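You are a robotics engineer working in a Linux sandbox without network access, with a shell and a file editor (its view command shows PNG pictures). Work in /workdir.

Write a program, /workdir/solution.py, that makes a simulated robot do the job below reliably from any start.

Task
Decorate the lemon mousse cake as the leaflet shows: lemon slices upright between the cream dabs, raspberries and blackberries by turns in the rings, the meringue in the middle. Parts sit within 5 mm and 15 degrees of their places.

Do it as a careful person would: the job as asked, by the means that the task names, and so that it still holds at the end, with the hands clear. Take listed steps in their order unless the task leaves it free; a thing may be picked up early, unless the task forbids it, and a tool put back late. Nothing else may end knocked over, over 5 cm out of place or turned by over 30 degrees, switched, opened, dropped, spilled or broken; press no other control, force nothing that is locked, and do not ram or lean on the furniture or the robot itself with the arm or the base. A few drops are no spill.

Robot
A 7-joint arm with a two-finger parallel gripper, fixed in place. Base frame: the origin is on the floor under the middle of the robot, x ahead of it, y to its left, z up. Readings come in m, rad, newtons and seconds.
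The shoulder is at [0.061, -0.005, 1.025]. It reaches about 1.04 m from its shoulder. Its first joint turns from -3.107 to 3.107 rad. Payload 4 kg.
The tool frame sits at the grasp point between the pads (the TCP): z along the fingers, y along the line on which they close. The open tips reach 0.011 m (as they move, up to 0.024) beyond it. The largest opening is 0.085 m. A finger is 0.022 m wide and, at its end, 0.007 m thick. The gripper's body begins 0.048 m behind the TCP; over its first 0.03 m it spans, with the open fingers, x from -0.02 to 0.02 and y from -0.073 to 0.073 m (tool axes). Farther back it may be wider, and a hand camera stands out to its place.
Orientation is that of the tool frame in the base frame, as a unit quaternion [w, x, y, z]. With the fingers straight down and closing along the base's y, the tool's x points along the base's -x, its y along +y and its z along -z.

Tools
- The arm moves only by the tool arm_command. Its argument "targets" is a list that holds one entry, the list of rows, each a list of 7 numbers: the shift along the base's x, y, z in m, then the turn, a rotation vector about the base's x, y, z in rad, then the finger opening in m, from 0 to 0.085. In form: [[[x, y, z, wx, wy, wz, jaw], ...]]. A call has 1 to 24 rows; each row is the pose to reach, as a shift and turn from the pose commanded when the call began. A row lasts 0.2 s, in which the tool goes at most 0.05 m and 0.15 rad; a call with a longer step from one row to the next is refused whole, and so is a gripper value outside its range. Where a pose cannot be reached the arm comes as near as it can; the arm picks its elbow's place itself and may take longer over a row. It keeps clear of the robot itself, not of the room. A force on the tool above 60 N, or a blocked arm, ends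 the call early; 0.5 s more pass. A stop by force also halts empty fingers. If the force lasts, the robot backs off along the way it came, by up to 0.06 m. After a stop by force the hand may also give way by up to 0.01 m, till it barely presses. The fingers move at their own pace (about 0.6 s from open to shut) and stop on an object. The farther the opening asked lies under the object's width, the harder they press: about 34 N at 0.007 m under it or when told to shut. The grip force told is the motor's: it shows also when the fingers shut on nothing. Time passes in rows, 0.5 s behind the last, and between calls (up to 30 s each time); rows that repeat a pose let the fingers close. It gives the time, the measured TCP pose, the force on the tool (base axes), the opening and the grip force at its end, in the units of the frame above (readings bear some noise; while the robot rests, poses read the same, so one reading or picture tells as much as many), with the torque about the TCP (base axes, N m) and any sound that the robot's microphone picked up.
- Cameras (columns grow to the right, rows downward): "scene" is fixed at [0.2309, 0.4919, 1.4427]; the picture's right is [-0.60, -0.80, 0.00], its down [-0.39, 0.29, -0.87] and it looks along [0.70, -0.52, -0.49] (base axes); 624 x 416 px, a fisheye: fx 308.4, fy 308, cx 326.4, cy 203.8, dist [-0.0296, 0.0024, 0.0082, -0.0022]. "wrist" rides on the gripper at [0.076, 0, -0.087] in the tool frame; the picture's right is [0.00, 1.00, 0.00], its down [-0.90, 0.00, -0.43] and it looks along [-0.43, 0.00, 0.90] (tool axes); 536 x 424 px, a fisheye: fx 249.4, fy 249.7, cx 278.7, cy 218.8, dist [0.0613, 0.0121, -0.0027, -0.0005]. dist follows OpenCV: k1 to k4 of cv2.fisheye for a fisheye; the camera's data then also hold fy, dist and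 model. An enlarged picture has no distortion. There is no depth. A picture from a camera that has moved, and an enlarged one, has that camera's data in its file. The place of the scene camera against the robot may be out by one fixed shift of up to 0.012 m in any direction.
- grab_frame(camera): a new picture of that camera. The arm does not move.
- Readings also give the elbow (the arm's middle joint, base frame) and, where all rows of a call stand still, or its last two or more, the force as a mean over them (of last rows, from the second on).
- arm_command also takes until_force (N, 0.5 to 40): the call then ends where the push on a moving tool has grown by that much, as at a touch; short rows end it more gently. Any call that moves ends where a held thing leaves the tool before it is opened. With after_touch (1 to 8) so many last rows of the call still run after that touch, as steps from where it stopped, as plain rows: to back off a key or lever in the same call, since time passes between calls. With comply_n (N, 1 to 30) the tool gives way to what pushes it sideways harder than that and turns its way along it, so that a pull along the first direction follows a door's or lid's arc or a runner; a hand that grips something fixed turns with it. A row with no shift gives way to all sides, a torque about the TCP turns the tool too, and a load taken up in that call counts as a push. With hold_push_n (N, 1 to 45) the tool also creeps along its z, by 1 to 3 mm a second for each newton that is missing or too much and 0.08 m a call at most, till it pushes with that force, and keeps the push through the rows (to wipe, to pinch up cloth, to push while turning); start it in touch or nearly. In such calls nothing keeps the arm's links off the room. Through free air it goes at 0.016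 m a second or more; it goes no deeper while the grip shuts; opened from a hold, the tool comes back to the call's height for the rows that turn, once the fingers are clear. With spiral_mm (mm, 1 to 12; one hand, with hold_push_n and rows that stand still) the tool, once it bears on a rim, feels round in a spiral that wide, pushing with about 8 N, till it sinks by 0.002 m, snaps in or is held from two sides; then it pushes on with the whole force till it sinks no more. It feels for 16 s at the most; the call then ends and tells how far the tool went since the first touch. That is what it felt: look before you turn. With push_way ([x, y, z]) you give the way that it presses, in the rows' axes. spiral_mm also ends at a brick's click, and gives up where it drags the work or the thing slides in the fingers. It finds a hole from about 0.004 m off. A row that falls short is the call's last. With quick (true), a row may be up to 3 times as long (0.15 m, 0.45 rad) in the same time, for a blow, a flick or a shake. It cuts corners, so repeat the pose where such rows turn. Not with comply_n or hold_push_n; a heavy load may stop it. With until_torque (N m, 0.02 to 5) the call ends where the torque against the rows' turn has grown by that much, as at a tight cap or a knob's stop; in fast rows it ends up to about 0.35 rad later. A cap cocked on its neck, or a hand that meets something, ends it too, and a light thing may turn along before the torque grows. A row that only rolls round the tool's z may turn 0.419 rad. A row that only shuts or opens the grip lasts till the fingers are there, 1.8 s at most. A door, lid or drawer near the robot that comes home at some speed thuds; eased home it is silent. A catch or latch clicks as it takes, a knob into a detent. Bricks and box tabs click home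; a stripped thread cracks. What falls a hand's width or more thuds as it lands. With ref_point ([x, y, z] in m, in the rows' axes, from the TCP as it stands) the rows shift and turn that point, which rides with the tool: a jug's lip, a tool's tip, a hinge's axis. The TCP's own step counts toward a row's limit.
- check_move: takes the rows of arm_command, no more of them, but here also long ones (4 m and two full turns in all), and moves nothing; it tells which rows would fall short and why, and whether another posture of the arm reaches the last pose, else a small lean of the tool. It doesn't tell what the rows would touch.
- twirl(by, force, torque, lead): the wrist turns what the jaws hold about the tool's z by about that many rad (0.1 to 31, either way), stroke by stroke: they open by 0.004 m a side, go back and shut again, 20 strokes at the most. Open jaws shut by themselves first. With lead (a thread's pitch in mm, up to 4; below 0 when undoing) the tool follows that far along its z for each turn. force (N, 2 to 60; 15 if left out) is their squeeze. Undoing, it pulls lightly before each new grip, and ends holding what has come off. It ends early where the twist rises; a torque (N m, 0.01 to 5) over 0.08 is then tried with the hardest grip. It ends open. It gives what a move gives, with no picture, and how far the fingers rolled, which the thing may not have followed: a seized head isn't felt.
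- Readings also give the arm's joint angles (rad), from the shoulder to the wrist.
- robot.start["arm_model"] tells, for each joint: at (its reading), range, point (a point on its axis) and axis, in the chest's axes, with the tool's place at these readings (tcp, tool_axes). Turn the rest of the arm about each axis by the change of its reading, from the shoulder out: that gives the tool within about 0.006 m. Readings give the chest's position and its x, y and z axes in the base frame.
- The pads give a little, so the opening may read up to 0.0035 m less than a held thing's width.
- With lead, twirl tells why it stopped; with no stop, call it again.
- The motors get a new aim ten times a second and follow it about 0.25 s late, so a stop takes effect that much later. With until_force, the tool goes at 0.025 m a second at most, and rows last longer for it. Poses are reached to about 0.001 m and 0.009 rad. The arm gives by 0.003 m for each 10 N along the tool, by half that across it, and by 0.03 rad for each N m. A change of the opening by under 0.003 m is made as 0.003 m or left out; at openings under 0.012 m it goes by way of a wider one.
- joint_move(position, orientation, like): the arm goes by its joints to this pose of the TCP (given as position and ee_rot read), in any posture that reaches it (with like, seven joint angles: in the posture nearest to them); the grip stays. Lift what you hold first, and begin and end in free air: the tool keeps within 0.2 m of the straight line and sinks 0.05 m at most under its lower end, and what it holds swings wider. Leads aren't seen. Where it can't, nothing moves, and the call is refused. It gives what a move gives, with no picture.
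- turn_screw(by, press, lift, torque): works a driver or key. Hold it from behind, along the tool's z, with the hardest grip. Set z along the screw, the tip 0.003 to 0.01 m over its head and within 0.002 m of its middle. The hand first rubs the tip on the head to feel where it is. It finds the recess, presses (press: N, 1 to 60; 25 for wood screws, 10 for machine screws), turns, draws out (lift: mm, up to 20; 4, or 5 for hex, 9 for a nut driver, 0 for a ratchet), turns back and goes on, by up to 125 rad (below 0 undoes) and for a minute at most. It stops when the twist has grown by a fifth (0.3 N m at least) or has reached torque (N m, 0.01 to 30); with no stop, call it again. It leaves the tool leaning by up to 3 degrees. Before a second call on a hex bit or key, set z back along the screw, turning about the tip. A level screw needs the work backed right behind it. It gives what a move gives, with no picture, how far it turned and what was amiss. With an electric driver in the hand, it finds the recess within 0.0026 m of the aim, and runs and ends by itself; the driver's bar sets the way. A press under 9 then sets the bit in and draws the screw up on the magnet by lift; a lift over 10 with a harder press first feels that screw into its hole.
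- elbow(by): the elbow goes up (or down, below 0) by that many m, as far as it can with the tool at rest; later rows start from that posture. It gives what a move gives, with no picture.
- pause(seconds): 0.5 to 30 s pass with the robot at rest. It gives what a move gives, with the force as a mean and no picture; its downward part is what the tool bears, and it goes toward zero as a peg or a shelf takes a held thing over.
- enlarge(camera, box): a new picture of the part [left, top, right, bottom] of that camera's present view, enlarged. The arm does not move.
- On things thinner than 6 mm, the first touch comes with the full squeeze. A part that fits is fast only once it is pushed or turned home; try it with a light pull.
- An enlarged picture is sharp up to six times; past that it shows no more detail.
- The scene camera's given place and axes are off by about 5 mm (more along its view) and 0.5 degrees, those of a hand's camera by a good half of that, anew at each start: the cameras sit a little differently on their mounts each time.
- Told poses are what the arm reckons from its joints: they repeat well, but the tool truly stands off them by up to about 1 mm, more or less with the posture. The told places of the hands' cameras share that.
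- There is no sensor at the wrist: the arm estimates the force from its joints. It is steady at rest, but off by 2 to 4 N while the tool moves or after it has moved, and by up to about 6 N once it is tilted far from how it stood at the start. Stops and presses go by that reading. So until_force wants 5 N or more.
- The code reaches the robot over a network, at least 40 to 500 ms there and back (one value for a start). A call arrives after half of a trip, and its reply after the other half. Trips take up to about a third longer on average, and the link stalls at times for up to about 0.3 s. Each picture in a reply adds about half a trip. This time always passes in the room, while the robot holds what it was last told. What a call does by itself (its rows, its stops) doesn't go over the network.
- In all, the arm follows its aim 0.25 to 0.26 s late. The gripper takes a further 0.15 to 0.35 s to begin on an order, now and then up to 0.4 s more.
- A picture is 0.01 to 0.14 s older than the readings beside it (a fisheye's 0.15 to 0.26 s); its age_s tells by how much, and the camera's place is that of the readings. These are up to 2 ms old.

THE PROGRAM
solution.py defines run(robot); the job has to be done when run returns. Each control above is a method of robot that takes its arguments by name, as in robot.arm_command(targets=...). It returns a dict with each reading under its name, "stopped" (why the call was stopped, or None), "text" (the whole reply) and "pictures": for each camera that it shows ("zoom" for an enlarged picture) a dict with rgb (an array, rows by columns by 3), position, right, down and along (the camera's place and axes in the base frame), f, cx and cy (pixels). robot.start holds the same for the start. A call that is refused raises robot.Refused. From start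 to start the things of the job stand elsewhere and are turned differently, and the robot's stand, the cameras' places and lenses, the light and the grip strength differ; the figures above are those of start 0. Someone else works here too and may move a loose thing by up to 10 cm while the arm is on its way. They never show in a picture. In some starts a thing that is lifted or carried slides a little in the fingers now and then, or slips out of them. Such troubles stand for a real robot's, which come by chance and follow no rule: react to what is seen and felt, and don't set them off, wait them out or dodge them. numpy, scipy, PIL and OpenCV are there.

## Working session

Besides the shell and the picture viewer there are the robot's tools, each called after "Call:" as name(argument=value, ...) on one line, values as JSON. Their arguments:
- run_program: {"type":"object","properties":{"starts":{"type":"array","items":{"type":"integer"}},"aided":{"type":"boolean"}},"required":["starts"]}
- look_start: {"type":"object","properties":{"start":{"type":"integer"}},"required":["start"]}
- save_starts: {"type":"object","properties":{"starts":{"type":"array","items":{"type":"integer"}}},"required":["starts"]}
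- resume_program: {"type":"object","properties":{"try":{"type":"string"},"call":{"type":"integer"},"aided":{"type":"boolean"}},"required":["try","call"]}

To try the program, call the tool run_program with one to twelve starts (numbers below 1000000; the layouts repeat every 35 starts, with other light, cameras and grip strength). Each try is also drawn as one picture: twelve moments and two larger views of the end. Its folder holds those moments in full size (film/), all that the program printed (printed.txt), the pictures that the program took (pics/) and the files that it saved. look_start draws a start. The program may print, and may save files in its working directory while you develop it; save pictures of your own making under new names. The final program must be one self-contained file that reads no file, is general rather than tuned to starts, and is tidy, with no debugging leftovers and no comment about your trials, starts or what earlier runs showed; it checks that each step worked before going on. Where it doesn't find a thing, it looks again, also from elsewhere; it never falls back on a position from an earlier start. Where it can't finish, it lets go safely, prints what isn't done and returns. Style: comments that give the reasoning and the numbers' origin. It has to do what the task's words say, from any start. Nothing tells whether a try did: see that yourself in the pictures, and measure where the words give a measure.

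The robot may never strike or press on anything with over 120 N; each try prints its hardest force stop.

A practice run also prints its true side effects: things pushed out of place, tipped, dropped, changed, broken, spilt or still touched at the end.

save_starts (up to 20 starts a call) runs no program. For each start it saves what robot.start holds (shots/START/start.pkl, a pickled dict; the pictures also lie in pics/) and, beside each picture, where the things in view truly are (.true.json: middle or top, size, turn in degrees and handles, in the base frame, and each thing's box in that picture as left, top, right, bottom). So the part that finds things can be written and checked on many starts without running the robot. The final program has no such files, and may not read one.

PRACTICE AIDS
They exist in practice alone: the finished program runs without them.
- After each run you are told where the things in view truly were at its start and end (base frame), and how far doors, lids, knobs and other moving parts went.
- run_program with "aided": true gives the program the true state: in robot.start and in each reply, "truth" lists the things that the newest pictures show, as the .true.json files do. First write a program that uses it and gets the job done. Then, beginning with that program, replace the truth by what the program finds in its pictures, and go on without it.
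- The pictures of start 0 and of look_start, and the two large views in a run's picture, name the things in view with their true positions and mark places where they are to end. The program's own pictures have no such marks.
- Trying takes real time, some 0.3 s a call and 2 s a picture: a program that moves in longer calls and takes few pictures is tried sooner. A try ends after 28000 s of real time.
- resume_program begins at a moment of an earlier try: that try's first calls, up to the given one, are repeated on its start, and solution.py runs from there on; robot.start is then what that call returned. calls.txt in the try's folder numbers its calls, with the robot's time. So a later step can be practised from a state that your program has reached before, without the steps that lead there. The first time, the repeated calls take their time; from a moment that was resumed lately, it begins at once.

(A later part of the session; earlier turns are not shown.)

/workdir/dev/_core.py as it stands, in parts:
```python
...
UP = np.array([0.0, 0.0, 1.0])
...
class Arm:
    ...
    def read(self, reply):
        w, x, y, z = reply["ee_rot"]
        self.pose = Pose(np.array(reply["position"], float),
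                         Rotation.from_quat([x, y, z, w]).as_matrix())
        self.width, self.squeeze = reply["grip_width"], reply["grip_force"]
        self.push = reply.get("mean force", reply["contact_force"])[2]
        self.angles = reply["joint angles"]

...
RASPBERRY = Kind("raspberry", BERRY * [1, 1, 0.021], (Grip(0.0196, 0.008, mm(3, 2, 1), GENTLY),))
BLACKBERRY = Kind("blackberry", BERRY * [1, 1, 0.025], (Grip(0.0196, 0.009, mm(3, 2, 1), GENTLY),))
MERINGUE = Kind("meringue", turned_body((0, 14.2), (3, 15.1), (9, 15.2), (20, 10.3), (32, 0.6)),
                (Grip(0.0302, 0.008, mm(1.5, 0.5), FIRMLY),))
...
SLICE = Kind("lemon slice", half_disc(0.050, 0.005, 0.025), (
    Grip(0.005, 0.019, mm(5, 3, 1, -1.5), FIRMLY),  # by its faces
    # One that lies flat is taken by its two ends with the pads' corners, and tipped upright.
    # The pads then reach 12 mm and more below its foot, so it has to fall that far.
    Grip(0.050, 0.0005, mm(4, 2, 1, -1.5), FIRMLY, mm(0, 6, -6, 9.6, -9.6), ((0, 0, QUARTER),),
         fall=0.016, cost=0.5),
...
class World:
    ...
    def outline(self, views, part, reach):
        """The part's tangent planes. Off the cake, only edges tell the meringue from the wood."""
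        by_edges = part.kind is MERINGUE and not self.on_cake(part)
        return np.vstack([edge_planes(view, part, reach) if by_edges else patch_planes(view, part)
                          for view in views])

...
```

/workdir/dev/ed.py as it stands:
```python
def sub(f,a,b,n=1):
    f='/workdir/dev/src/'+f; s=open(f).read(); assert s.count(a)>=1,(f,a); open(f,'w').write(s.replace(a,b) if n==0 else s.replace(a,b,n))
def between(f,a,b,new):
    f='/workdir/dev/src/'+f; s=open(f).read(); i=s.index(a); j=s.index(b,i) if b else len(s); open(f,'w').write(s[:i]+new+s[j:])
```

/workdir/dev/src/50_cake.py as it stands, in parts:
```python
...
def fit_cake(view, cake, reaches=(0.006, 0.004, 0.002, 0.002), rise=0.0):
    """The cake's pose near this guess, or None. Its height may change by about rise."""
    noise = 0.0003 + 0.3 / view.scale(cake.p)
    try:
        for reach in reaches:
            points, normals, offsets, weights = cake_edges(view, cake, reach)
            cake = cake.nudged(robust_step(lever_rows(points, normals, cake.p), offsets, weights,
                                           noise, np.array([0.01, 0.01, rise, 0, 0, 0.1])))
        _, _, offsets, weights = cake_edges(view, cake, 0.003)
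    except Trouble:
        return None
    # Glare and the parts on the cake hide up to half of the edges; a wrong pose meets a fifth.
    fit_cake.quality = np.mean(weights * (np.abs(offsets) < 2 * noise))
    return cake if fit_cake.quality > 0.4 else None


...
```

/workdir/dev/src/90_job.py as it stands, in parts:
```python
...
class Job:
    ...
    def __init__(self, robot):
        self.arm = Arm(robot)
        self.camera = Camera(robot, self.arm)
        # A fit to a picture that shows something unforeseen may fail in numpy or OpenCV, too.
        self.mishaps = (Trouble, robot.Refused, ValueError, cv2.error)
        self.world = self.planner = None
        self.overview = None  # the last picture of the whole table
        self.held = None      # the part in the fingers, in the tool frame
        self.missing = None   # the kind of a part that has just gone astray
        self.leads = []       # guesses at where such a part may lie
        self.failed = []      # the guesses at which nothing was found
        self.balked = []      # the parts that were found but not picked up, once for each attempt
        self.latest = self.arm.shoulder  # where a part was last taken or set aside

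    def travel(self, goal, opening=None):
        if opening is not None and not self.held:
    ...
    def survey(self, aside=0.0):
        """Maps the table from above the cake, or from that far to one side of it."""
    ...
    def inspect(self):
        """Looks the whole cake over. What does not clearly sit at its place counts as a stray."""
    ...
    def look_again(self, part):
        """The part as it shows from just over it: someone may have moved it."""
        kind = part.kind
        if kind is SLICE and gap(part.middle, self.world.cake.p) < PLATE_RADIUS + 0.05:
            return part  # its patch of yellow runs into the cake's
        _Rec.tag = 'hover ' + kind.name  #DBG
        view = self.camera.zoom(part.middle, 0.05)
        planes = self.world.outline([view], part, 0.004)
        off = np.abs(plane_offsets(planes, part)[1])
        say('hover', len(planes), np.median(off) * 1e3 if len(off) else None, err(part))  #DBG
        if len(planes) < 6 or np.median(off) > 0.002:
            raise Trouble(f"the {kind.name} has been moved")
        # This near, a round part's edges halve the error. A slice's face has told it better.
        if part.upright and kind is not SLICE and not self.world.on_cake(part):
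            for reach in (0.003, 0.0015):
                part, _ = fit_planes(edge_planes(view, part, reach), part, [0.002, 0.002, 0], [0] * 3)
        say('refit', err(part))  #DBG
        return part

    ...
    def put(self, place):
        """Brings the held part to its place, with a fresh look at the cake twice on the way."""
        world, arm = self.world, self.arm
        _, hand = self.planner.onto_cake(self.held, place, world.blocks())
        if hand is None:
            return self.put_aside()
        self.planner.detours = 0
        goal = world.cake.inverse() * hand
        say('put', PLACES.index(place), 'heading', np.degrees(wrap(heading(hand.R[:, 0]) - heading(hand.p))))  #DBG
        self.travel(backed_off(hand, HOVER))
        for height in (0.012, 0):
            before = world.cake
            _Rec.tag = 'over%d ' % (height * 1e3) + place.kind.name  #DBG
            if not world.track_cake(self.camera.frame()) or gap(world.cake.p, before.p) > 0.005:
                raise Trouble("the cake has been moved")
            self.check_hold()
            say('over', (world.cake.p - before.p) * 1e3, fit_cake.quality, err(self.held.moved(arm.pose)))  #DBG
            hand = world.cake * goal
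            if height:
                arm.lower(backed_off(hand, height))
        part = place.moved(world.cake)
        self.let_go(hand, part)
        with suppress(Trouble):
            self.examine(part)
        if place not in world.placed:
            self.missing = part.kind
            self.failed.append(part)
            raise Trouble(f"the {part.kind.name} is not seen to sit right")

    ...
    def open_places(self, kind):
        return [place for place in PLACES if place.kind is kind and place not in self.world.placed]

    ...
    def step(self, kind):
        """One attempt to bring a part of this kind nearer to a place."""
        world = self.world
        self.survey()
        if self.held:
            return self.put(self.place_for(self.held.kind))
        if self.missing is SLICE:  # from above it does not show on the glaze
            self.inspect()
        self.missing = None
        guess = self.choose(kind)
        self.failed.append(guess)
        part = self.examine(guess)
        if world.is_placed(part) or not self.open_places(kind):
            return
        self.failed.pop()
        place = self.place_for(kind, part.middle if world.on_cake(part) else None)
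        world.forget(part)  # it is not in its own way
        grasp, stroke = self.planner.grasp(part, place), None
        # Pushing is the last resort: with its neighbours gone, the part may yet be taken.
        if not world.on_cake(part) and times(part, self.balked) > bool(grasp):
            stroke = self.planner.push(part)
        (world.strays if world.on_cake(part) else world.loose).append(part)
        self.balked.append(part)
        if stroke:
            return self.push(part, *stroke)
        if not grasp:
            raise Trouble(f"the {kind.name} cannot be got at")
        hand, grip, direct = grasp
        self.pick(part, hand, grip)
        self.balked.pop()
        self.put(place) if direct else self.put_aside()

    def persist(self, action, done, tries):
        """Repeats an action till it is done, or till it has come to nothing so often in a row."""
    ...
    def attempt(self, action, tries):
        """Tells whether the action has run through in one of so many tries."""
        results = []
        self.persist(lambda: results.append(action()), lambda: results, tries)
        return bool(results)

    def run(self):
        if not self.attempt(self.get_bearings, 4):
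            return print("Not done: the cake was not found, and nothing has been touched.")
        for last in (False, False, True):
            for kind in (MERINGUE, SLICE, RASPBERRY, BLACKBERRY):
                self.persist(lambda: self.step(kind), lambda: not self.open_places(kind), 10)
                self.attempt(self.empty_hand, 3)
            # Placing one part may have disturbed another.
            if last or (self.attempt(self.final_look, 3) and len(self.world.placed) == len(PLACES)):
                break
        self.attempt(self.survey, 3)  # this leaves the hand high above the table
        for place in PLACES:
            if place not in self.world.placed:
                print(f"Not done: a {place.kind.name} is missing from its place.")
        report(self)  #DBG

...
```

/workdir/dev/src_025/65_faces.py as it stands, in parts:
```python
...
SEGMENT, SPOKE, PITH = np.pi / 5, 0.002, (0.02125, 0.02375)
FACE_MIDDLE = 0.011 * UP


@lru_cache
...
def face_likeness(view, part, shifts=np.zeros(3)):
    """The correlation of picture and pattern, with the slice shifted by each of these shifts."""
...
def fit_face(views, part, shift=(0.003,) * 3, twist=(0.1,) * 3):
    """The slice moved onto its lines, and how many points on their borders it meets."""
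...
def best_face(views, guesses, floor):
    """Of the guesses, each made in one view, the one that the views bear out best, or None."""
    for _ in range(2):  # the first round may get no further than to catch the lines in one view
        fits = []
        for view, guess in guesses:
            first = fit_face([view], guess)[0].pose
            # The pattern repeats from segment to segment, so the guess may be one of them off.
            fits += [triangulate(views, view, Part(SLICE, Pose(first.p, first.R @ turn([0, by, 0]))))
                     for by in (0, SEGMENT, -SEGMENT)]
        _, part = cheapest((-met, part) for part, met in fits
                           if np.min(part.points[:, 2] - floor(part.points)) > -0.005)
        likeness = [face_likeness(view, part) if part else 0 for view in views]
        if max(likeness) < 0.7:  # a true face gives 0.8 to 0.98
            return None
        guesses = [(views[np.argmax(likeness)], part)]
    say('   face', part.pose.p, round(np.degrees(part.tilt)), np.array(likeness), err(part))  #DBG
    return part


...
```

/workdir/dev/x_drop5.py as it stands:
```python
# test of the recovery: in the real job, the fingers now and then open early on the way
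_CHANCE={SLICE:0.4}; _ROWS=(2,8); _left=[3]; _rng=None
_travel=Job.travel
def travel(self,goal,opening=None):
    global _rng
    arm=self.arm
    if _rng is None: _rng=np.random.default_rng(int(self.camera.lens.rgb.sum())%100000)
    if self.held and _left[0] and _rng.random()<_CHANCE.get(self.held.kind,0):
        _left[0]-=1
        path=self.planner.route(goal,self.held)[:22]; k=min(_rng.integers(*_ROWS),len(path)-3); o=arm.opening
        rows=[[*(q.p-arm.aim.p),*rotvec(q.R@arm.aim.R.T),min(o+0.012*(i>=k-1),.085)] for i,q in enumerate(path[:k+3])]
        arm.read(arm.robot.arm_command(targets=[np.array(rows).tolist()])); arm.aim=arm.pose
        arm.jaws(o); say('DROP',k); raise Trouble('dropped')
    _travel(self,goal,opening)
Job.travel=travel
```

```bash
cd /workdir/dev && cp -r src src_028 && cat > e1.py <<'E'
from ed import *
sub('90_job.py','''        planes = self.world.outline([view], part, 0.004)
''','''        if kind is SLICE and face_likeness(view, fit_face([view], part)[0]) > LIKE_A_FACE:
            return part  # glare may bleach the yellow of one that lies, but its lines still show
        planes = self.world.outline([view], part, 0.004)
''')
sub('65_faces.py','''FACE_MIDDLE = 0.011 * UP
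''','''FACE_MIDDLE = 0.011 * UP
LIKE_A_FACE = 0.7  # a true face correlates with this pattern by 0.8 to 0.99
''')
sub('65_faces.py','''        if max(likeness) < 0.7:  # a true face gives 0.8 to 0.98
''','''        if max(likeness) < LIKE_A_FACE:
''')
sub('50_cake.py','''    fit_cake.quality = np.mean(weights * (np.abs(offsets) < 2 * noise))
    return cake if fit_cake.quality > 0.4 else None
''','''    return cake if np.mean(weights * (np.abs(offsets) < 2 * noise)) > 0.4 else None
''')
sub('90_job.py',"fit_cake.quality, ","")
sub('90_job.py','''        self.latest = self.arm.shoulder  # where a part was last taken or set aside
''','''        self.latest = self.arm.shoulder  # where a part was last taken or set aside
        self.touched = False  # whether a part has been handled since the last final look
''')
sub('90_job.py','''        self.balked.append(part)
        if stroke:
''','''        self.balked.append(part)
        self.touched = True
        if stroke:
''')
between('90_job.py','''        for last in (False, False, True):''','''        self.attempt(self.survey, 3)  # this leaves''','''        self.fill_places()
        for _ in range(3):  # placing one part may have disturbed another
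            if self.touched and self.attempt(self.final_look, 3):
                self.fill_places()
''')
sub('90_job.py','''    def run(self):
''','''    def fill_places(self):
        """Goes through the leaflet's steps in their order."""
        for kind in (MERINGUE, SLICE, RASPBERRY, BLACKBERRY):
            self.persist(lambda: self.step(kind), lambda: not self.open_places(kind), 10)
            self.attempt(self.empty_hand, 3)

    def run(self):
''')
sub('90_job.py','''        self.survey()
        self.inspect()

''','''        self.survey()
        self.inspect()
        self.touched = False

''')
E
cat ed.py; ./py e1.py; sed -n '/def persist/,$p' src/90_job.py
```

```text
def sub(f,a,b,n=1):
    f='/workdir/dev/src/'+f; s=open(f).read(); assert s.count(a)>=1,(f,a); open(f,'w').write(s.replace(a,b) if n==0 else s.replace(a,b,n))
def between(f,a,b,new):
    f='/workdir/dev/src/'+f; s=open(f).read(); i=s.index(a); j=s.index(b,i) if b else len(s); open(f,'w').write(s[:i]+new+s[j:])
    def persist(self, action, done, tries):
        """Repeats an action till it is done, or till it has come to nothing so often in a row."""
        troubles = 0
        for _ in range(3 * tries):
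            if done() or troubles >= tries:
                break
            try:
                if self.planner:
                    self.planner.troubles = troubles
                    self.get_clear()
                say('---', troubles)  #DBG
                action()
                troubles = 0
            except self.mishaps as mishap:
                say('TROUBLE', mishap if isinstance(mishap, Trouble) else _tb.format_exc(), 'at', self.arm.pose.p, _Rec.tag)  #DBG
                troubles += 1

    def attempt(self, action, tries):
        """Tells whether the action has run through in one of so many tries."""
        results = []
        self.persist(lambda: results.append(action()), lambda: results, tries)
        return bool(results)

    def fill_places(self):
        """Goes through the leaflet's steps in their order."""
        for kind in (MERINGUE, SLICE, RASPBERRY, BLACKBERRY):
            self.persist(lambda: self.step(kind), lambda: not self.open_places(kind), 10)
            self.attempt(self.empty_hand, 3)

    def run(self):
        if not self.attempt(self.get_bearings, 4):
            return print("Not done: the cake was not found, and nothing has been touched.")
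        self.fill_places()
        for _ in range(3):  # placing one part may have disturbed another
            if self.touched and self.attempt(self.final_look, 3):
                self.fill_places()
        self.attempt(self.survey, 3)  # this leaves the hand high above the table
        for place in PLACES:
            if place not in self.world.placed:
                print(f"Not done: a {place.kind.name} is missing from its place.")
        report(self)  #DBG

    def empty_hand(self):
        if self.held:
            self.put_aside()

    def final_look(self):
        self.survey()
        self.inspect()
        self.touched = False


def run(robot):
    Job(robot).run()
```

```bash
cd /workdir/dev && sed -i 's/for _ in range(3 \* tries):/for _ in range(4 * tries):/' src/90_job.py && sed 's/_CHANCE={SLICE:0.4}; _ROWS=(2,8); _left=\[3\]/_CHANCE={MERINGUE:0.6,RASPBERRY:0.3,BLACKBERRY:0.3}; _ROWS=(2,14); _left=[3]/' x_drop5.py > x_drop6.py && head -3 x_drop6.py && ./build.sh x_drop6.py && cat drops.py
```

```text
# test of the recovery: in the real job, the fingers now and then open early on the way
_CHANCE={MERINGUE:0.6,RASPBERRY:0.3,BLACKBERRY:0.3}; _ROWS=(2,14); _left=[3]; _rng=None
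_travel=Job.travel
"""one line per drop"""
import sys,glob,re,pickle,numpy as np
short={'cannot be got':'X','not where it seemed':'?','no longer in':'lost','found nothing':'none','has been moved':'mv','left the tool':'SLIP','not seen to sit':'sit?','dropped':''}
for r in sorted(sum([glob.glob(f'/workdir/runs/{p}*') for p in sys.argv[1:]],[])):
    s='== '+r[14:]; last=''; new=False
    for l in open(r+'/out.txt'):
        k=l.strip().split('] ',1)[-1]; n=l[1:].split()[0]
        if k.startswith('DROP'): s+=f'\n [{n}]'; new=True
        elif k.startswith('LOST'):
            for m in re.finditer(r'\(\[([^\]]*)\], (\d+)\)',k):
                if int(m.group(2))>5: s+=' <%s t%s>'%(m.group(1).replace('0.','.').replace(',',''),m.group(2))
        elif k.startswith('grasp'): a=k.split(); s+=' g%s%s'%(a[3],'!' if a[1]=='True' else '')
        elif k.startswith('push '): s+=' PUSH'
        elif k.startswith('put '): s+=' put'
        elif k.startswith('TROUBLE'):
            t=next((v for a,v in short.items() if a in k),k[8:50]); s+=' '+t+('@'+n if t not in('','?') else '')
        elif k.startswith(('NOT','Trace','DOUBT','UNT')): s+=' '+k[:22]
    print(s.replace(' g0! put',' .'))
```

Call:
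run_program(starts=[43,44,45,46,47,48], aided=true)

```text
start 43: the program ran to its end; ended at 4400 s after 2559 calls; force stops 0; side effects: none; picture: runs/029_start43/film.png
truly, at the start (base frame, m): lemon mousse cake middle [0.581, 0.4, 0.784], turned -35.0 degrees; lemon slice middle [0.455, 0.543, 0.76], turned -144.0 degrees; lemon slice middle [0.436, 0.568, 0.76], turned -144.0 degrees; lemon slice middle [0.418, 0.593, 0.76], turned -144.0 degrees; lemon slice middle [0.4, 0.618, 0.76], turned -144.0 degrees; lemon slice middle [0.381, 0.643, 0.76], turned -144.0 degrees; lemon slice middle [0.363, 0.668, 0.76], turned -144.0 degrees; raspberry middle [0.702, 0.137, 0.751], turned 149.0 degrees; blackberry middle [0.635, 0.199, 0.753], turned -9.0 degrees; raspberry middle [0.733, 0.286, 0.759], turned -173.0 degrees; blackberry middle [0.781, 0.059, 0.753], turned 72.0 degrees; raspberry middle [0.863, 0.192, 0.751], turned 137.0 degrees; blackberry middle [0.672, 0.281, 0.75], turned 30.0 degrees; toasted meringue middle [0.804, 0.175, 0.764], turned 135.0 degrees; fruit slice rack middle [0.409, 0.606, 0.748], turned -54.0 degrees
truly, at the end (base frame, m): lemon mousse cake middle [0.581, 0.4, 0.784], turned -35.0 degrees; lemon slice middle [0.526, 0.438, 0.83], turned 145.0 degrees; lemon slice middle [0.637, 0.362, 0.83], turned 145.0 degrees; lemon slice middle [0.587, 0.466, 0.83], turned -95.0 degrees; lemon slice middle [0.642, 0.428, 0.83], turned -155.0 degrees; lemon slice middle [0.575, 0.334, 0.83], turned -95.0 degrees; lemon slice middle [0.52, 0.372, 0.83], turned -155.0 degrees; raspberry middle [0.657, 0.394, 0.829], turned 143.0 degrees; blackberry middle [0.613, 0.331, 0.831], turned 0.0 degrees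; raspberry middle [0.862, 0.387, 0.75], turned 16.0 degrees; blackberry middle [0.625, 0.462, 0.831], turned 52.0 degrees; raspberry middle [0.549, 0.468, 0.829], turned 177.0 degrees; blackberry middle [0.506, 0.406, 0.831], turned -140.0 degrees; toasted meringue middle [0.684, 0.303, 0.751], turned -112.0 degrees
  return _methods._mean(a, axis=axis, dtype=dtype,
  ret = ret.dtype.type(ret / rcount)
Not done: a meringue is missing from its place.
Not done: a lemon slice is missing from its place.
Not done: a raspberry is missing from its place.

start 44: the program ran to its end; ended at 2557 s after 1644 calls; force stops 0; side effects: none; picture: runs/029_start44/film.png
truly, at the start (base frame, m): lemon mousse cake middle [0.513, 0.43, 0.784], turned -143.0 degrees; lemon slice middle [0.357, 0.517, 0.76], turned -135.0 degrees; lemon slice middle [0.336, 0.538, 0.76], turned -135.0 degrees; lemon slice middle [0.314, 0.56, 0.76], turned -135.0 degrees; lemon slice middle [0.292, 0.582, 0.76], turned -135.0 degrees; lemon slice middle [0.27, 0.604, 0.76], turned -135.0 degrees; lemon slice middle [0.248, 0.626, 0.76], turned -135.0 degrees; raspberry middle [0.6, 0.234, 0.759], turned -113.0 degrees; blackberry middle [0.679, 0.307, 0.753], turned 146.0 degrees; raspberry middle [0.681, 0.156, 0.759], turned -20.0 degrees; blackberry middle [0.643, 0.119, 0.753], turned 2.0 degrees; raspberry middle [0.638, 0.215, 0.759], turned -73.0 degrees; blackberry middle [0.68, 0.076, 0.75], turned 132.0 degrees; toasted meringue middle [0.733, 0.175, 0.764], turned 135.0 degrees
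truly, at the end (base frame, m): lemon mousse cake middle [0.513, 0.43, 0.784], turned -143.0 degrees; lemon slice middle [0.451, 0.456, 0.83], turned 157.0 degrees; lemon slice middle [0.521, 0.364, 0.83], turned -83.0 degrees; lemon slice middle [0.567, 0.471, 0.83], turned -143.0 degrees; lemon slice middle [0.46, 0.389, 0.83], turned -143.0 degrees; lemon slice middle [0.504, 0.497, 0.83], turned -83.0 degrees; lemon slice middle [0.576, 0.404, 0.83], turned 157.0 degrees; raspberry middle [0.484, 0.36, 0.829], turned -130.0 degrees; blackberry middle [0.559, 0.369, 0.831], turned 155.0 degrees; raspberry middle [0.467, 0.49, 0.829], turned 4.0 degrees; blackberry middle [0.542, 0.5, 0.831], turned -35.0 degrees; raspberry middle [0.589, 0.439, 0.829], turned 10.0 degrees; blackberry middle [0.437, 0.42, 0.831], turned -41.0 degrees; toasted meringue middle [0.536, 0.401, 0.829], turned -116.0 degrees
  return _methods._mean(a, axis=axis, dtype=dtype,
  ret = ret.dtype.type(ret / rcount)
Not done: a meringue is missing from its place.

start 45: the program ran to its end; ended at 1789 s after 1072 calls; force stops 0; side effects: none; picture: runs/029_start45/film.png
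truly, at the start (base frame, m): lemon mousse cake middle [0.413, 0.457, 0.784], turned -43.0 degrees; lemon slice middle [0.251, 0.552, 0.76], turned -135.0 degrees; lemon slice middle [0.229, 0.574, 0.76], turned -135.0 degrees; lemon slice middle [0.208, 0.596, 0.76], turned -135.0 degrees; lemon slice middle [0.186, 0.618, 0.76], turned -135.0 degrees; lemon slice middle [0.164, 0.64, 0.76], turned -135.0 degrees; lemon slice middle [0.142, 0.661, 0.76], turned -135.0 degrees; blackberry middle [0.612, 0.302, 0.753], turned 49.0 degrees; blackberry middle [0.502, 0.224, 0.76], turned -141.0 degrees; raspberry middle [0.553, 0.283, 0.758], turned -179.0 degrees; toasted meringue middle [0.625, 0.205, 0.764], turned 140.0 degrees; fruit slice rack middle [0.197, 0.607, 0.748], turned -45.0 degrees
truly, at the end (base frame, m): lemon mousse cake middle [0.413, 0.457, 0.784], turned -43.0 degrees; lemon slice middle [0.428, 0.523, 0.83], turned -103.0 degrees; lemon slice middle [0.478, 0.477, 0.83], turned -163.0 degrees; lemon slice middle [0.364, 0.503, 0.83], turned -43.0 degrees; lemon slice middle [0.463, 0.411, 0.83], turned 137.0 degrees; lemon slice middle [0.349, 0.438, 0.83], turned -163.0 degrees; lemon slice middle [0.399, 0.392, 0.83], turned -103.0 degrees; raspberry middle [0.361, 0.401, 0.829], turned -24.0 degrees; blackberry middle [0.339, 0.473, 0.831], turned 95.0 degrees; raspberry middle [0.487, 0.44, 0.829], turned 23.0 degrees; blackberry middle [0.436, 0.385, 0.831], turned -152.0 degrees; raspberry middle [0.391, 0.529, 0.829], turned -174.0 degrees; blackberry middle [0.465, 0.512, 0.831], turned 148.0 degrees; toasted meringue middle [0.533, 0.406, 0.756], turned -126.0 degrees
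  return _methods._mean(a, axis=axis, dtype=dtype,
  ret = ret.dtype.type(ret / rcount)
Not done: a meringue is missing from its place.

start 46: the program ran to its end; ended at 1157 s after 685 calls; force stops 0; side effects: none; picture: runs/029_start46/film.png
truly, at the start (base frame, m): lemon mousse cake middle [0.536, 0.303, 0.784], turned -61.0 degrees; lemon slice middle [0.393, 0.41, 0.76], turned -135.0 degrees; lemon slice middle [0.371, 0.432, 0.76], turned -135.0 degrees; lemon slice middle [0.349, 0.454, 0.76], turned -135.0 degrees; lemon slice middle [0.327, 0.476, 0.76], turned -135.0 degrees; lemon slice middle [0.305, 0.498, 0.76], turned -135.0 degrees; lemon slice middle [0.283, 0.52, 0.76], turned -135.0 degrees; raspberry middle [0.689, 0.144, 0.759], turned -17.0 degrees; blackberry middle [0.735, -0.043, 0.75], turned 136.0 degrees; raspberry middle [0.626, 0.144, 0.751], turned -151.0 degrees; blackberry middle [0.75, 0.025, 0.761], turned 16.0 degrees; raspberry middle [0.687, 0.204, 0.751], turned -44.0 degrees; blackberry middle [0.673, 0.07, 0.761], turned 58.0 degrees; toasted meringue middle [0.773, 0.075, 0.764], turned -11.0 degrees; fruit slice rack middle [0.338, 0.465, 0.748], turned -45.0 degrees
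truly, at the end (base frame, m): lemon mousse cake middle [0.536, 0.303, 0.784], turned -61.0 degrees; lemon slice middle [0.571, 0.361, 0.83], turned -121.0 degrees; lemon slice middle [0.604, 0.302, 0.83], turned 179.0 degrees; lemon slice middle [0.504, 0.362, 0.83], turned -61.0 degrees; lemon slice middle [0.502, 0.247, 0.83], turned -121.0 degrees; lemon slice middle [0.568, 0.245, 0.83], turned 119.0 degrees; lemon slice middle [0.469, 0.305, 0.83], turned 179.0 degrees; raspberry middle [0.469, 0.267, 0.829], turned -34.0 degrees; blackberry middle [0.471, 0.342, 0.831], turned 101.0 degrees; raspberry middle [0.538, 0.38, 0.829], turned 123.0 degrees; blackberry middle [0.535, 0.227, 0.831], turned 10.0 degrees; raspberry middle [0.602, 0.264, 0.829], turned -62.0 degrees; blackberry middle [0.603, 0.34, 0.831], turned 116.0 degrees; toasted meringue middle [0.537, 0.303, 0.834], turned 18.0 degrees; fruit slice rack middle [0.338, 0.465, 0.748], turned -45.0 degrees

start 47: the program ran to its end; ended at 2061 s after 1162 calls; force stops 0; side effects: none; picture: runs/029_start47/film.png
truly, at the start (base frame, m): lemon mousse cake middle [0.524, 0.327, 0.784], turned -47.0 degrees; lemon slice middle [0.392, 0.481, 0.76], turned -128.0 degrees; lemon slice middle [0.368, 0.5, 0.76], turned -128.0 degrees; lemon slice middle [0.343, 0.519, 0.76], turned -128.0 degrees; lemon slice middle [0.319, 0.538, 0.76], turned -128.0 degrees; lemon slice middle [0.294, 0.557, 0.76], turned -128.0 degrees; lemon slice middle [0.27, 0.576, 0.76], turned -128.0 degrees; raspberry middle [0.739, 0.184, 0.759], turned -150.0 degrees; blackberry middle [0.736, 0.033, 0.753], turned -127.0 degrees; raspberry middle [0.797, 0.05, 0.75], turned 39.0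 degrees; blackberry middle [0.692, 0.146, 0.761], turned -169.0 degrees; raspberry middle [0.662, 0.1, 0.751], turned 79.0 degrees; blackberry middle [0.716, 0.256, 0.76], turned 19.0 degrees; toasted meringue middle [0.784, 0.135, 0.764], turned 131.0 degrees; fruit slice rack middle [0.331, 0.529, 0.748], turned -38.0 degrees
truly, at the end (base frame, m): lemon mousse cake middle [0.524, 0.327, 0.784], turned -47.0 degrees; lemon slice middle [0.589, 0.342, 0.83], turned -167.0 degrees; lemon slice middle [0.543, 0.391, 0.83], turned -108.0 degrees; lemon slice middle [0.57, 0.278, 0.83], turned 133.0 degrees; lemon slice middle [0.479, 0.376, 0.83], turned 133.0 degrees; lemon slice middle [0.503, 0.264, 0.83], turned -107.0 degrees; lemon slice middle [0.459, 0.312, 0.83], turned -167.0 degrees; raspberry middle [0.545, 0.36, 0.828], turned -73.0 degrees; blackberry middle [0.58, 0.379, 0.831], turned 84.0 degrees; raspberry middle [0.506, 0.401, 0.829], turned -53.0 degrees; blackberry middle [0.451, 0.35, 0.831], turned 174.0 degrees; raspberry middle [0.596, 0.304, 0.829], turned 137.0 degrees; blackberry middle [0.54, 0.253, 0.831], turned 18.0 degrees; toasted meringue middle [0.524, 0.327, 0.834], turned 159.0 degrees
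Not done: a raspberry is missing from its place.

start 48: the program ran to its end; ended at 682 s after 476 calls; force stops 0; side effects: none; picture: runs/029_start48/film.png
truly, at the start (base frame, m): lemon mousse cake middle [0.53, 0.381, 0.784], turned -40.0 degrees; lemon slice middle [0.42, 0.508, 0.76], turned -136.0 degrees; lemon slice middle [0.398, 0.53, 0.76], turned -136.0 degrees; lemon slice middle [0.377, 0.552, 0.76], turned -136.0 degrees; lemon slice middle [0.355, 0.575, 0.76], turned -136.0 degrees; lemon slice middle [0.334, 0.597, 0.76], turned -136.0 degrees; lemon slice middle [0.312, 0.619, 0.76], turned -136.0 degrees; raspberry middle [0.727, 0.105, 0.751], turned -51.0 degrees; blackberry middle [0.795, 0.257, 0.753], turned 55.0 degrees; raspberry middle [0.737, 0.277, 0.758], turned 25.0 degrees; blackberry middle [0.835, 0.141, 0.76], turned -13.0 degrees; raspberry middle [0.769, 0.148, 0.758], turned 107.0 degrees; blackberry middle [0.682, 0.159, 0.753], turned -122.0 degrees; toasted meringue middle [0.804, 0.175, 0.764], turned 135.0 degrees
truly, at the end (base frame, m): lemon mousse cake middle [0.53, 0.381, 0.784], turned -40.0 degrees; lemon slice middle [0.593, 0.404, 0.83], turned -160.0 degrees; lemon slice middle [0.542, 0.447, 0.83], turned -101.0 degrees; lemon slice middle [0.581, 0.339, 0.83], turned 139.0 degrees; lemon slice middle [0.479, 0.425, 0.83], turned 140.0 degrees; lemon slice middle [0.518, 0.316, 0.83], turned -101.0 degrees; lemon slice middle [0.467, 0.359, 0.83], turned -161.0 degrees; raspberry middle [0.48, 0.323, 0.829], turned -60.0 degrees; blackberry middle [0.556, 0.31, 0.831], turned 30.0 degrees; raspberry middle [0.605, 0.368, 0.829], turned 59.0 degrees; blackberry middle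 [0.456, 0.395, 0.831], turned 65.0 degrees; raspberry middle [0.505, 0.453, 0.829], turned 127.0 degrees; blackberry middle [0.58, 0.439, 0.831], turned -149.0 degrees; toasted meringue middle [0.531, 0.382, 0.834], turned 169.0 degrees
```

```bash
cd /workdir/dev && ./py drops.py 029 | cut -c1-900
```

```text
== 029_start43 .
 [28]  .
 [60]  <.687 .314 .751 t124> ? X@82 ? ? ? g0 mv@108 ? g0 none@169 <.687 .314 .751 t124> . . . . . . .
 [406]  <.862 .387 .75 t90> . . ? ? ? ? ? ? ? ? ? ? . . g0 g0 . DOUBT lemon slice 1 er g0 mv@765 ? g0 mv@784 g0 none@843 <.684 .304 .751 t124> ? g0 none@914 <.684 .304 .751 t124> g0! none@979 <.684 .304 .751 t124> ? X@1002 g0 none@1060 <.684 .304 .751 t124> ? ? ? ? ? ? ? ? ? ? DOUBT lemon slice 6 er DOUBT blackberry 12 er DOUBT lemon slice 1 er ? X@1199 g0 none@1257 <.684 .304 .751 t124> g0 PUSH g0 mv@1294 X@1306 ? ? ? ? ? ? ? g0 PUSH g0 none@1449 <.684 .304 .751 t124> X@1470 g0 none@1528 <.684 .304 .751 t124> g0! a move ended early: stopped in row 4: the @1552 ? g0! none@1621 <.684 .303 .751 t124> ? ? g0 PUSH g0 none@1720 <.684 .303 .751 t124> g0 mv@1743 X@1754 g0! none@1812 <.684 .303 .751 t124> ? ? ? ? ? ? ? ? ? ? ? ? ? ? ? ? ? ? ? ? ? ? ? ? ? ? DOUBT blackberry 12 er DOUBT lemon slice 1 er g0 mv@2099 g0 PUSH g0 mv@2126 g0 none@2185 <.684 .303 .751 t124> g0 mv@2208 ? g0 mv@2232 g0! mv
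== 029_start44 UNTANGLE [-0.042  0.38 .
 [31]  ? ? .
 [70]  g0! none@134 ? ? ? g0 lost@186 g0 mv@204 . g0! SLIP@263 <.334 .541 .76 t19> . . . . g0! SLIP@427 . . . .
 [563]  <.556 .275 .75 t123> g0 . . . a move ended early: stopped in row 2: the @700 put a move ended early: stopped in row 2: the @706 put g0 . X@810 X@816 ? g0! mv@830 ? X@843 X@849 X@855 ? g0! mv@869 X@882 g0 mv@890 X@900 g0 PUSH g0 PUSH X@938 X@948 ? ? ? ? X@998 g0 mv@1006 g0! none@1064 <.536 .401 .829 t124> ? ? X@1103 X@1113 ? ? g0! PUSH X@1157 X@1167 g0 PUSH X@1191 ? g0 PUSH g0 PUSH X@1239 X@1249 X@1259 g0! PUSH X@1283 X@1293 X@1303 X@1313 g0 mv@1326 g0! mv@1340 g0 PUSH g0 PUSH g0 PUSH g0 PUSH ? g0 none@1465 <.536 .401 .829 t124> ? ? ? ? X@1506 g0 none@1560 <.536 .401 .829 t124> g0! none@1625 <.536 .401 .829 t124> ?
== 029_start45 .
 [28]  <.513 .341 .751 t124> ? g0! mv@52 .
 [71]  <.526 .383 .761 t37> ? ? ? ? ? X@137 . . . . . . .
 [369]  <.659 .128 .75 t90> <.488 .444 .827 t122> g0 g0 . . g0 . . . . DOUBT lemon slice 3 er DOUBT raspberry 7 err  DOUBT blackberry 10 er ? ? ? ? g0 a move ended early: stopped in row 5: the @750 ? ? ? ? X@801 DOUBT lemon slice 3 er g0! PUSH ? ? ? ? ? ? ? ? ? ? DOUBT blackberry 12 er DOUBT raspberry 7 err  DOUBT blackberry 10 er ? ? ? ? X@1002 ? ? X@1032 ? ?
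== 029_start46 .
 [27]  . . . . g0! SLIP@188 . . . .
 [322]  <.601 .265 .828 t96> g0 . . . . .
 [524]  <.735 -.043 .75 t90> <.598 .188 .75 t95> g0 . g0 . DOUBT blackberry 10 er
== 029_start47 . . . . . . . . .
 [307]  <.545 .36 .828 t97> <.797 .05 .75 t90> X@323 X@329 X@335 X@341 X@347 X@353 X@359 X@365 g0 . X@437 X@443 X@449 X@455 ? X@467 X@473 X@483 ? X@503 .
 [520]  <.628 .212 .75 t90> .
 [547]  <.628 .212 .75 t90> <.667 .38 .75 t90> g0 . . g0 g0 . DOUBT lemon slice 4 er DOUBT lemon slice 6 er DOUBT blackberry 12 er g1! put X@840 X@850 X@860 ? X@880 X@890 X@900 ? X@920 X@930 DOUBT lemon slice 6 er X@958 X@968 ? X@988 X@998 X@1008 ? X@1028 X@1038 X@1048 DOUBT lemon slice 6 er ? X@1080 X@1090 X@1100 X@1110 ? X@1130 X@1140 X@1150 ?
== 029_start48 . . . . . . . . . . . . . DOUBT blackberry 12 er
```

```bash
cd /workdir/dev && cat > t_cnt.py <<'E'
import glob,re,collections
tot=collections.Counter(); sl=collections.Counter(); jobs=0; js=0
for r in sorted(glob.glob('/workdir/runs/0*')):
    try: L=open(r+'/out.txt').read().split('\n')
    except: continue
    if not any('lifted' in l for l in L): continue
    kind=None; n=collections.Counter(); s=[]
    for l in L:
        m=re.search(r'\] close (0\.\d+)',l)
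        if m: w=float(m.group(1)); kind='slice' if w<.006 else 'berry' if w<.02 else 'mer' if .026<w<.031 else 'flat'
        if '] closed' in l: n[kind]+=1
        if 'TROUBLE' in l and ('left the tool' in l or 'no longer in' in l): s.append(kind+'@'+l[1:].split()[0]); sl[kind]+=1
    tot+=n; jobs+=1; js+=bool(s)
    if s: print(r[14:],dict(n),s)
print(jobs,js,tot,sl)
E
./py t_cnt.py
```

```text
015_start1 {'mer': 1, 'slice': 7, 'berry': 7} ['slice@138']
016_start17 {'mer': 1, 'slice': 7, 'berry': 11} ['slice@138']Traceback (most recent call last):
  File "/workdir/dev/t_cnt.py", line 12, in <module>
    if 'TROUBLE' in l and ('left the tool' in l or 'no longer in' in l): s.append(kind+'@'+l[1:].split()[0]); sl[kind]+=1
                                                                                  ~~~~^~~~
TypeError: unsupported operand type(s) for +: 'NoneType' and 'str'
```

```bash
cd /workdir/dev && sed -i 's/kind=None; n=/kind="?"; n=/' t_cnt.py && ./py t_cnt.py | cut -c1-200
```

```text
015_start1 {'mer': 1, 'slice': 7, 'berry': 7} ['slice@138']
016_start17 {'mer': 1, 'slice': 7, 'berry': 11} ['slice@138']
016_start2 {'mer': 1, 'slice': 6, 'berry': 12} ['?@32']
016_start4 {'mer': 1, 'slice': 9, 'berry': 8} ['slice@168', 'slice@211']
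018_start13 {'mer': 1, 'slice': 7, 'berry': 6} ['slice@97']
018_start25 {'mer': 1, 'slice': 6, 'berry': 9} ['slice@165']
020_start1 {'slice': 6, 'flat': 1} ['slice@38', 'slice@79', 'slice@188']
020_start2 {'slice': 3} ['slice@38', 'slice@80', 'slice@127']
020_start4 {'slice': 6, 'flat': 2} ['slice@38', 'slice@80', 'slice@121', 'flat@222', 'slice@301']
020_start5 {'slice': 5, 'flat': 7} ['slice@38', 'flat@86', 'flat@99', 'slice@148', 'slice@298']
021_start1 {'slice': 7, 'flat': 1} ['slice@42', 'slice@82', 'slice@122', 'slice@262']
021_start10 {'slice': 6} ['slice@41', 'slice@87', 'slice@127']
021_start12 {'slice': 6, 'flat': 5} ['slice@37', 'slice@245', 'slice@293']
021_start2 {'slice': 6, 'flat': 1} ['slice@37', 'slice@170', 'slice@243']
021_start4 {'slice': 7} ['slice@37', 'slice@77', 'slice@117']
021_start5 {'slice': 9, 'flat': 4} ['slice@37', 'slice@85', 'slice@126']
022_start10 {'slice': 4, 'flat': 1} ['slice@44', 'slice@119', 'slice@218', 'flat@306', 'flat@400']
022_start13 {'slice': 5, 'flat': 3} ['slice@43', 'slice@118', 'slice@269']
022_start14 {'slice': 6, 'flat': 3} ['slice@40', 'slice@115', 'slice@190', 'flat@237']
022_start16 {'slice': 12, 'flat': 7} ['slice@154', 'slice@228']
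022_start2 {'slice': 5, 'flat': 8} ['slice@40', 'slice@116', 'slice@528']
022_start4 {'slice': 3, 'flat': 1} ['slice@40', 'slice@139', 'slice@169']
023_start10 {'slice': 4, 'flat': 2} ['slice@44', 'slice@140', 'slice@237']
023_start13 {'slice': 6} ['slice@43', 'slice@118', 'slice@193']
023_start14 {'slice': 7, 'flat': 2} ['slice@40', 'slice@192', 'slice@254', 'slice@295']
023_start16 {'slice': 5, 'flat': 1} ['slice@39', 'slice@135', 'slice@210']
023_start17 {'slice': 7} ['slice@40', 'slice@115', 'slice@176', 'slice@217']
023_start2 {'slice': 6} ['slice@40', 'slice@115', 'slice@190']
024_start13 {'slice': 8, 'flat': 8} ['slice@30', 'slice@71', 'slice@172', 'slice@353', 'slice@394', 'slice@570', 'flat@624', 'flat@692']
024_start14 {'slice': 3} ['slice@40', 'slice@115']
024_start17 {'slice': 1, 'flat': 4} ['slice@40', 'flat@128', 'flat@189', 'flat@245', 'flat@295']
024_start2 {'slice': 8, 'flat': 2} ['slice@40', 'slice@150', 'slice@192', 'slice@267', 'slice@341', 'flat@405']
025_start21 {'mer': 1, 'slice': 6, 'flat': 1, 'berry': 6} ['slice@162', 'flat@299']
025_start22 {'mer': 1, 'slice': 7, 'berry': 8, 'flat': 1} ['slice@203', 'slice@266']
026_start28 {'slice': 10, 'flat': 12} ['flat@358', 'flat@405']
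026_start29 {'slice': 15, 'flat': 11} ['slice@233', 'slice@741', 'flat@844', 'slice@1136']
026_start31 {'slice': 10, 'flat': 12} ['flat@833']
027_start36 {'slice': 12, 'flat': 9} ['flat@177', 'flat@412']
028_start37 {'mer': 1, 'slice': 8, 'berry': 9} ['slice@234']
028_start38 {'mer': 1, 'slice': 9, 'flat': 5, 'berry': 8} ['slice@100', 'flat@375']
028_start40 {'mer': 1, 'slice': 8, 'berry': 8} ['mer@26']
029_start44 {'mer': 3, 'slice': 8, 'berry': 9} ['mer@186', 'slice@263', 'slice@427']
029_start46 {'mer': 2, 'slice': 7, 'berry': 11} ['slice@188']
82 43 Counter({'slice': 511, 'berry': 368, 'flat': 126, 'mer': 52}) Counter({'slice': 100, 'flat': 21, 'mer': 2, '?': 1})
```

```bash
cd /workdir && sed -n 1,26p runs/028_start40/out.txt | cut -c1-210; echo; grep -n "TROUBLE" runs/016_start2/out.txt | head -3 | cut -c1-200; sed -n 8,20p runs/016_start2/out.txt | cut -c1-160
```

```text
[0 0] --- 0
[9 22] cake [0.5432 0.2373 0.8187] mount [2.1875 1.2231 1.6149] white [1.0528 1.0309 0.9163]
[11 28] --- 0
[13 31] survey [0.5434 0.2376 0.8187] [1, 6, 3, 3] strays 0 placed 0 board True rack True leaflet True
[13 31] choose 0.4343 [0.7316 0.0349 0.7591]
[17 38]    upright z 9.7209 0.62
[17 38]    raw tilt meringue 0 err [0.3 0.8 2.4] t0
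[17 38] locate meringue [0.7338 0.0341 0.7487] tilt 0 misfit 0.6361 99 err [0.8 1.1 0.7] t0
[17 38]    raw tilt raspberry 17 err [0.4 0.1 3. ] t0
[17 38] locate raspberry [0.6755 0.0423 0.7487] tilt 0 misfit 0.9828 64 err [0.5 0.3 0.2] t0
[17 38]    raw tilt blackberry 2 err [0.6 1.  0.4] t0
[17 38] locate blackberry [0.7076 0.0842 0.7487] tilt 0 misfit 0.2215 64 err [0.6 1.2 0.2] t0
[17 38] grasp True grip 0 cost 0.0556 anew 0.0526 held [ 0.      0.     30.2264] lean 0.0
[19 42] hover 47 0.6105 err [0.8 1.1 0.7] t0
[19 42] refit err [0.5 0.3 0.7] t0
[25 53] close 0.0298 0.0308 [16.7, 1.6, 2.0, 1.6]
[25 53] closed err [0.5 0.5 1.1] t0
[26 54] TROUBLE a move ended early: stopped in row 1: the held thing left the tool; the commanded pose is now the measured one at [0.7331 0.0333 0.7898] hover meringue
[27 56] --- 1
[29 61] survey [0.5433 0.2378 0.8187] [0, 6, 3, 3] strays 0 placed 0 board True rack True leaflet True
[29 61] put 0 heading 6.0766
[31 65] over [-0.111  -0.7154  0.    ] 0.8513 err [ 0.2 -0.1  1.1] t0
[33 68] over [-0.0737  0.2094  0.    ] 0.846 err [0.1 0.3 0.7] t0
[43 85] pushes [1.5 2.  1.1 1.6 1.4 0.4 1.6 1.1 0.5 0.3] err [-0.1  0.3  1.1] t0
[49 96]    upright z 1.3294 0.8873
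[49 96]    raw tilt meringue 0 err [0.  0.2 2. ] t0

7:[19 36] TROUBLE the meringue has been moved
14:[32 55] TROUBLE a move ended early: stopped in row 1: the held thing left the tool; the commanded pose is now the measured one
[19 36] --- meringue 0 1
[22 42] survey [0.5403 0.2745 0.8184] [1, 6, 3, 3] board True rack True leaflet True
[26 47] locate meringue [0.7008 0.0777 0.7484] tilt 0 misfit 0.6753 101 err [ 0.8 -0.3  0.4] t0
[26 47] locate raspberry [0.7159 0.1099 0.7507] tilt 20 misfit 0.6949 64 err [-0.7 -0.4  1.6] t0
[26 47] grasp True cost 0.0496 held [ 0.      0.     30.2592] lean 0.0
[28 50] hover 47 0.7327 err [ 0.8 -0.3  0.4] t0
[32 55] TROUBLE a move ended early: stopped in row 1: the held thing left the tool; the commanded pose is now the measured one
[33 55] [{'name': 'toasted meringue', 'centre': [0.701, 0.077, 0.764], 'size': [0.031, 0.031, 0.032], 'yaw': 134.0, 'tilt': 0, 'foot_top_z': [0.748, 0.78]}] [0.
[33 55] --- meringue 0 2
[37 62] survey [0.5402 0.2744 0.8184] [1, 6, 3, 3] board True rack True leaflet True
[41 67] locate meringue [0.7012 0.0771 0.7484] tilt 0 misfit 0.7628 101 err [ 0.2 -0.9  0.4] t0
[41 67] locate raspberry [0.7148 0.1101 0.7509] tilt 15 misfit 0.6068 64 err [-0.9 -0.4  2. ] t0
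[41 67] grasp True cost 0.0503 held [ 0.      0.     30.2592] lean 0.0
```

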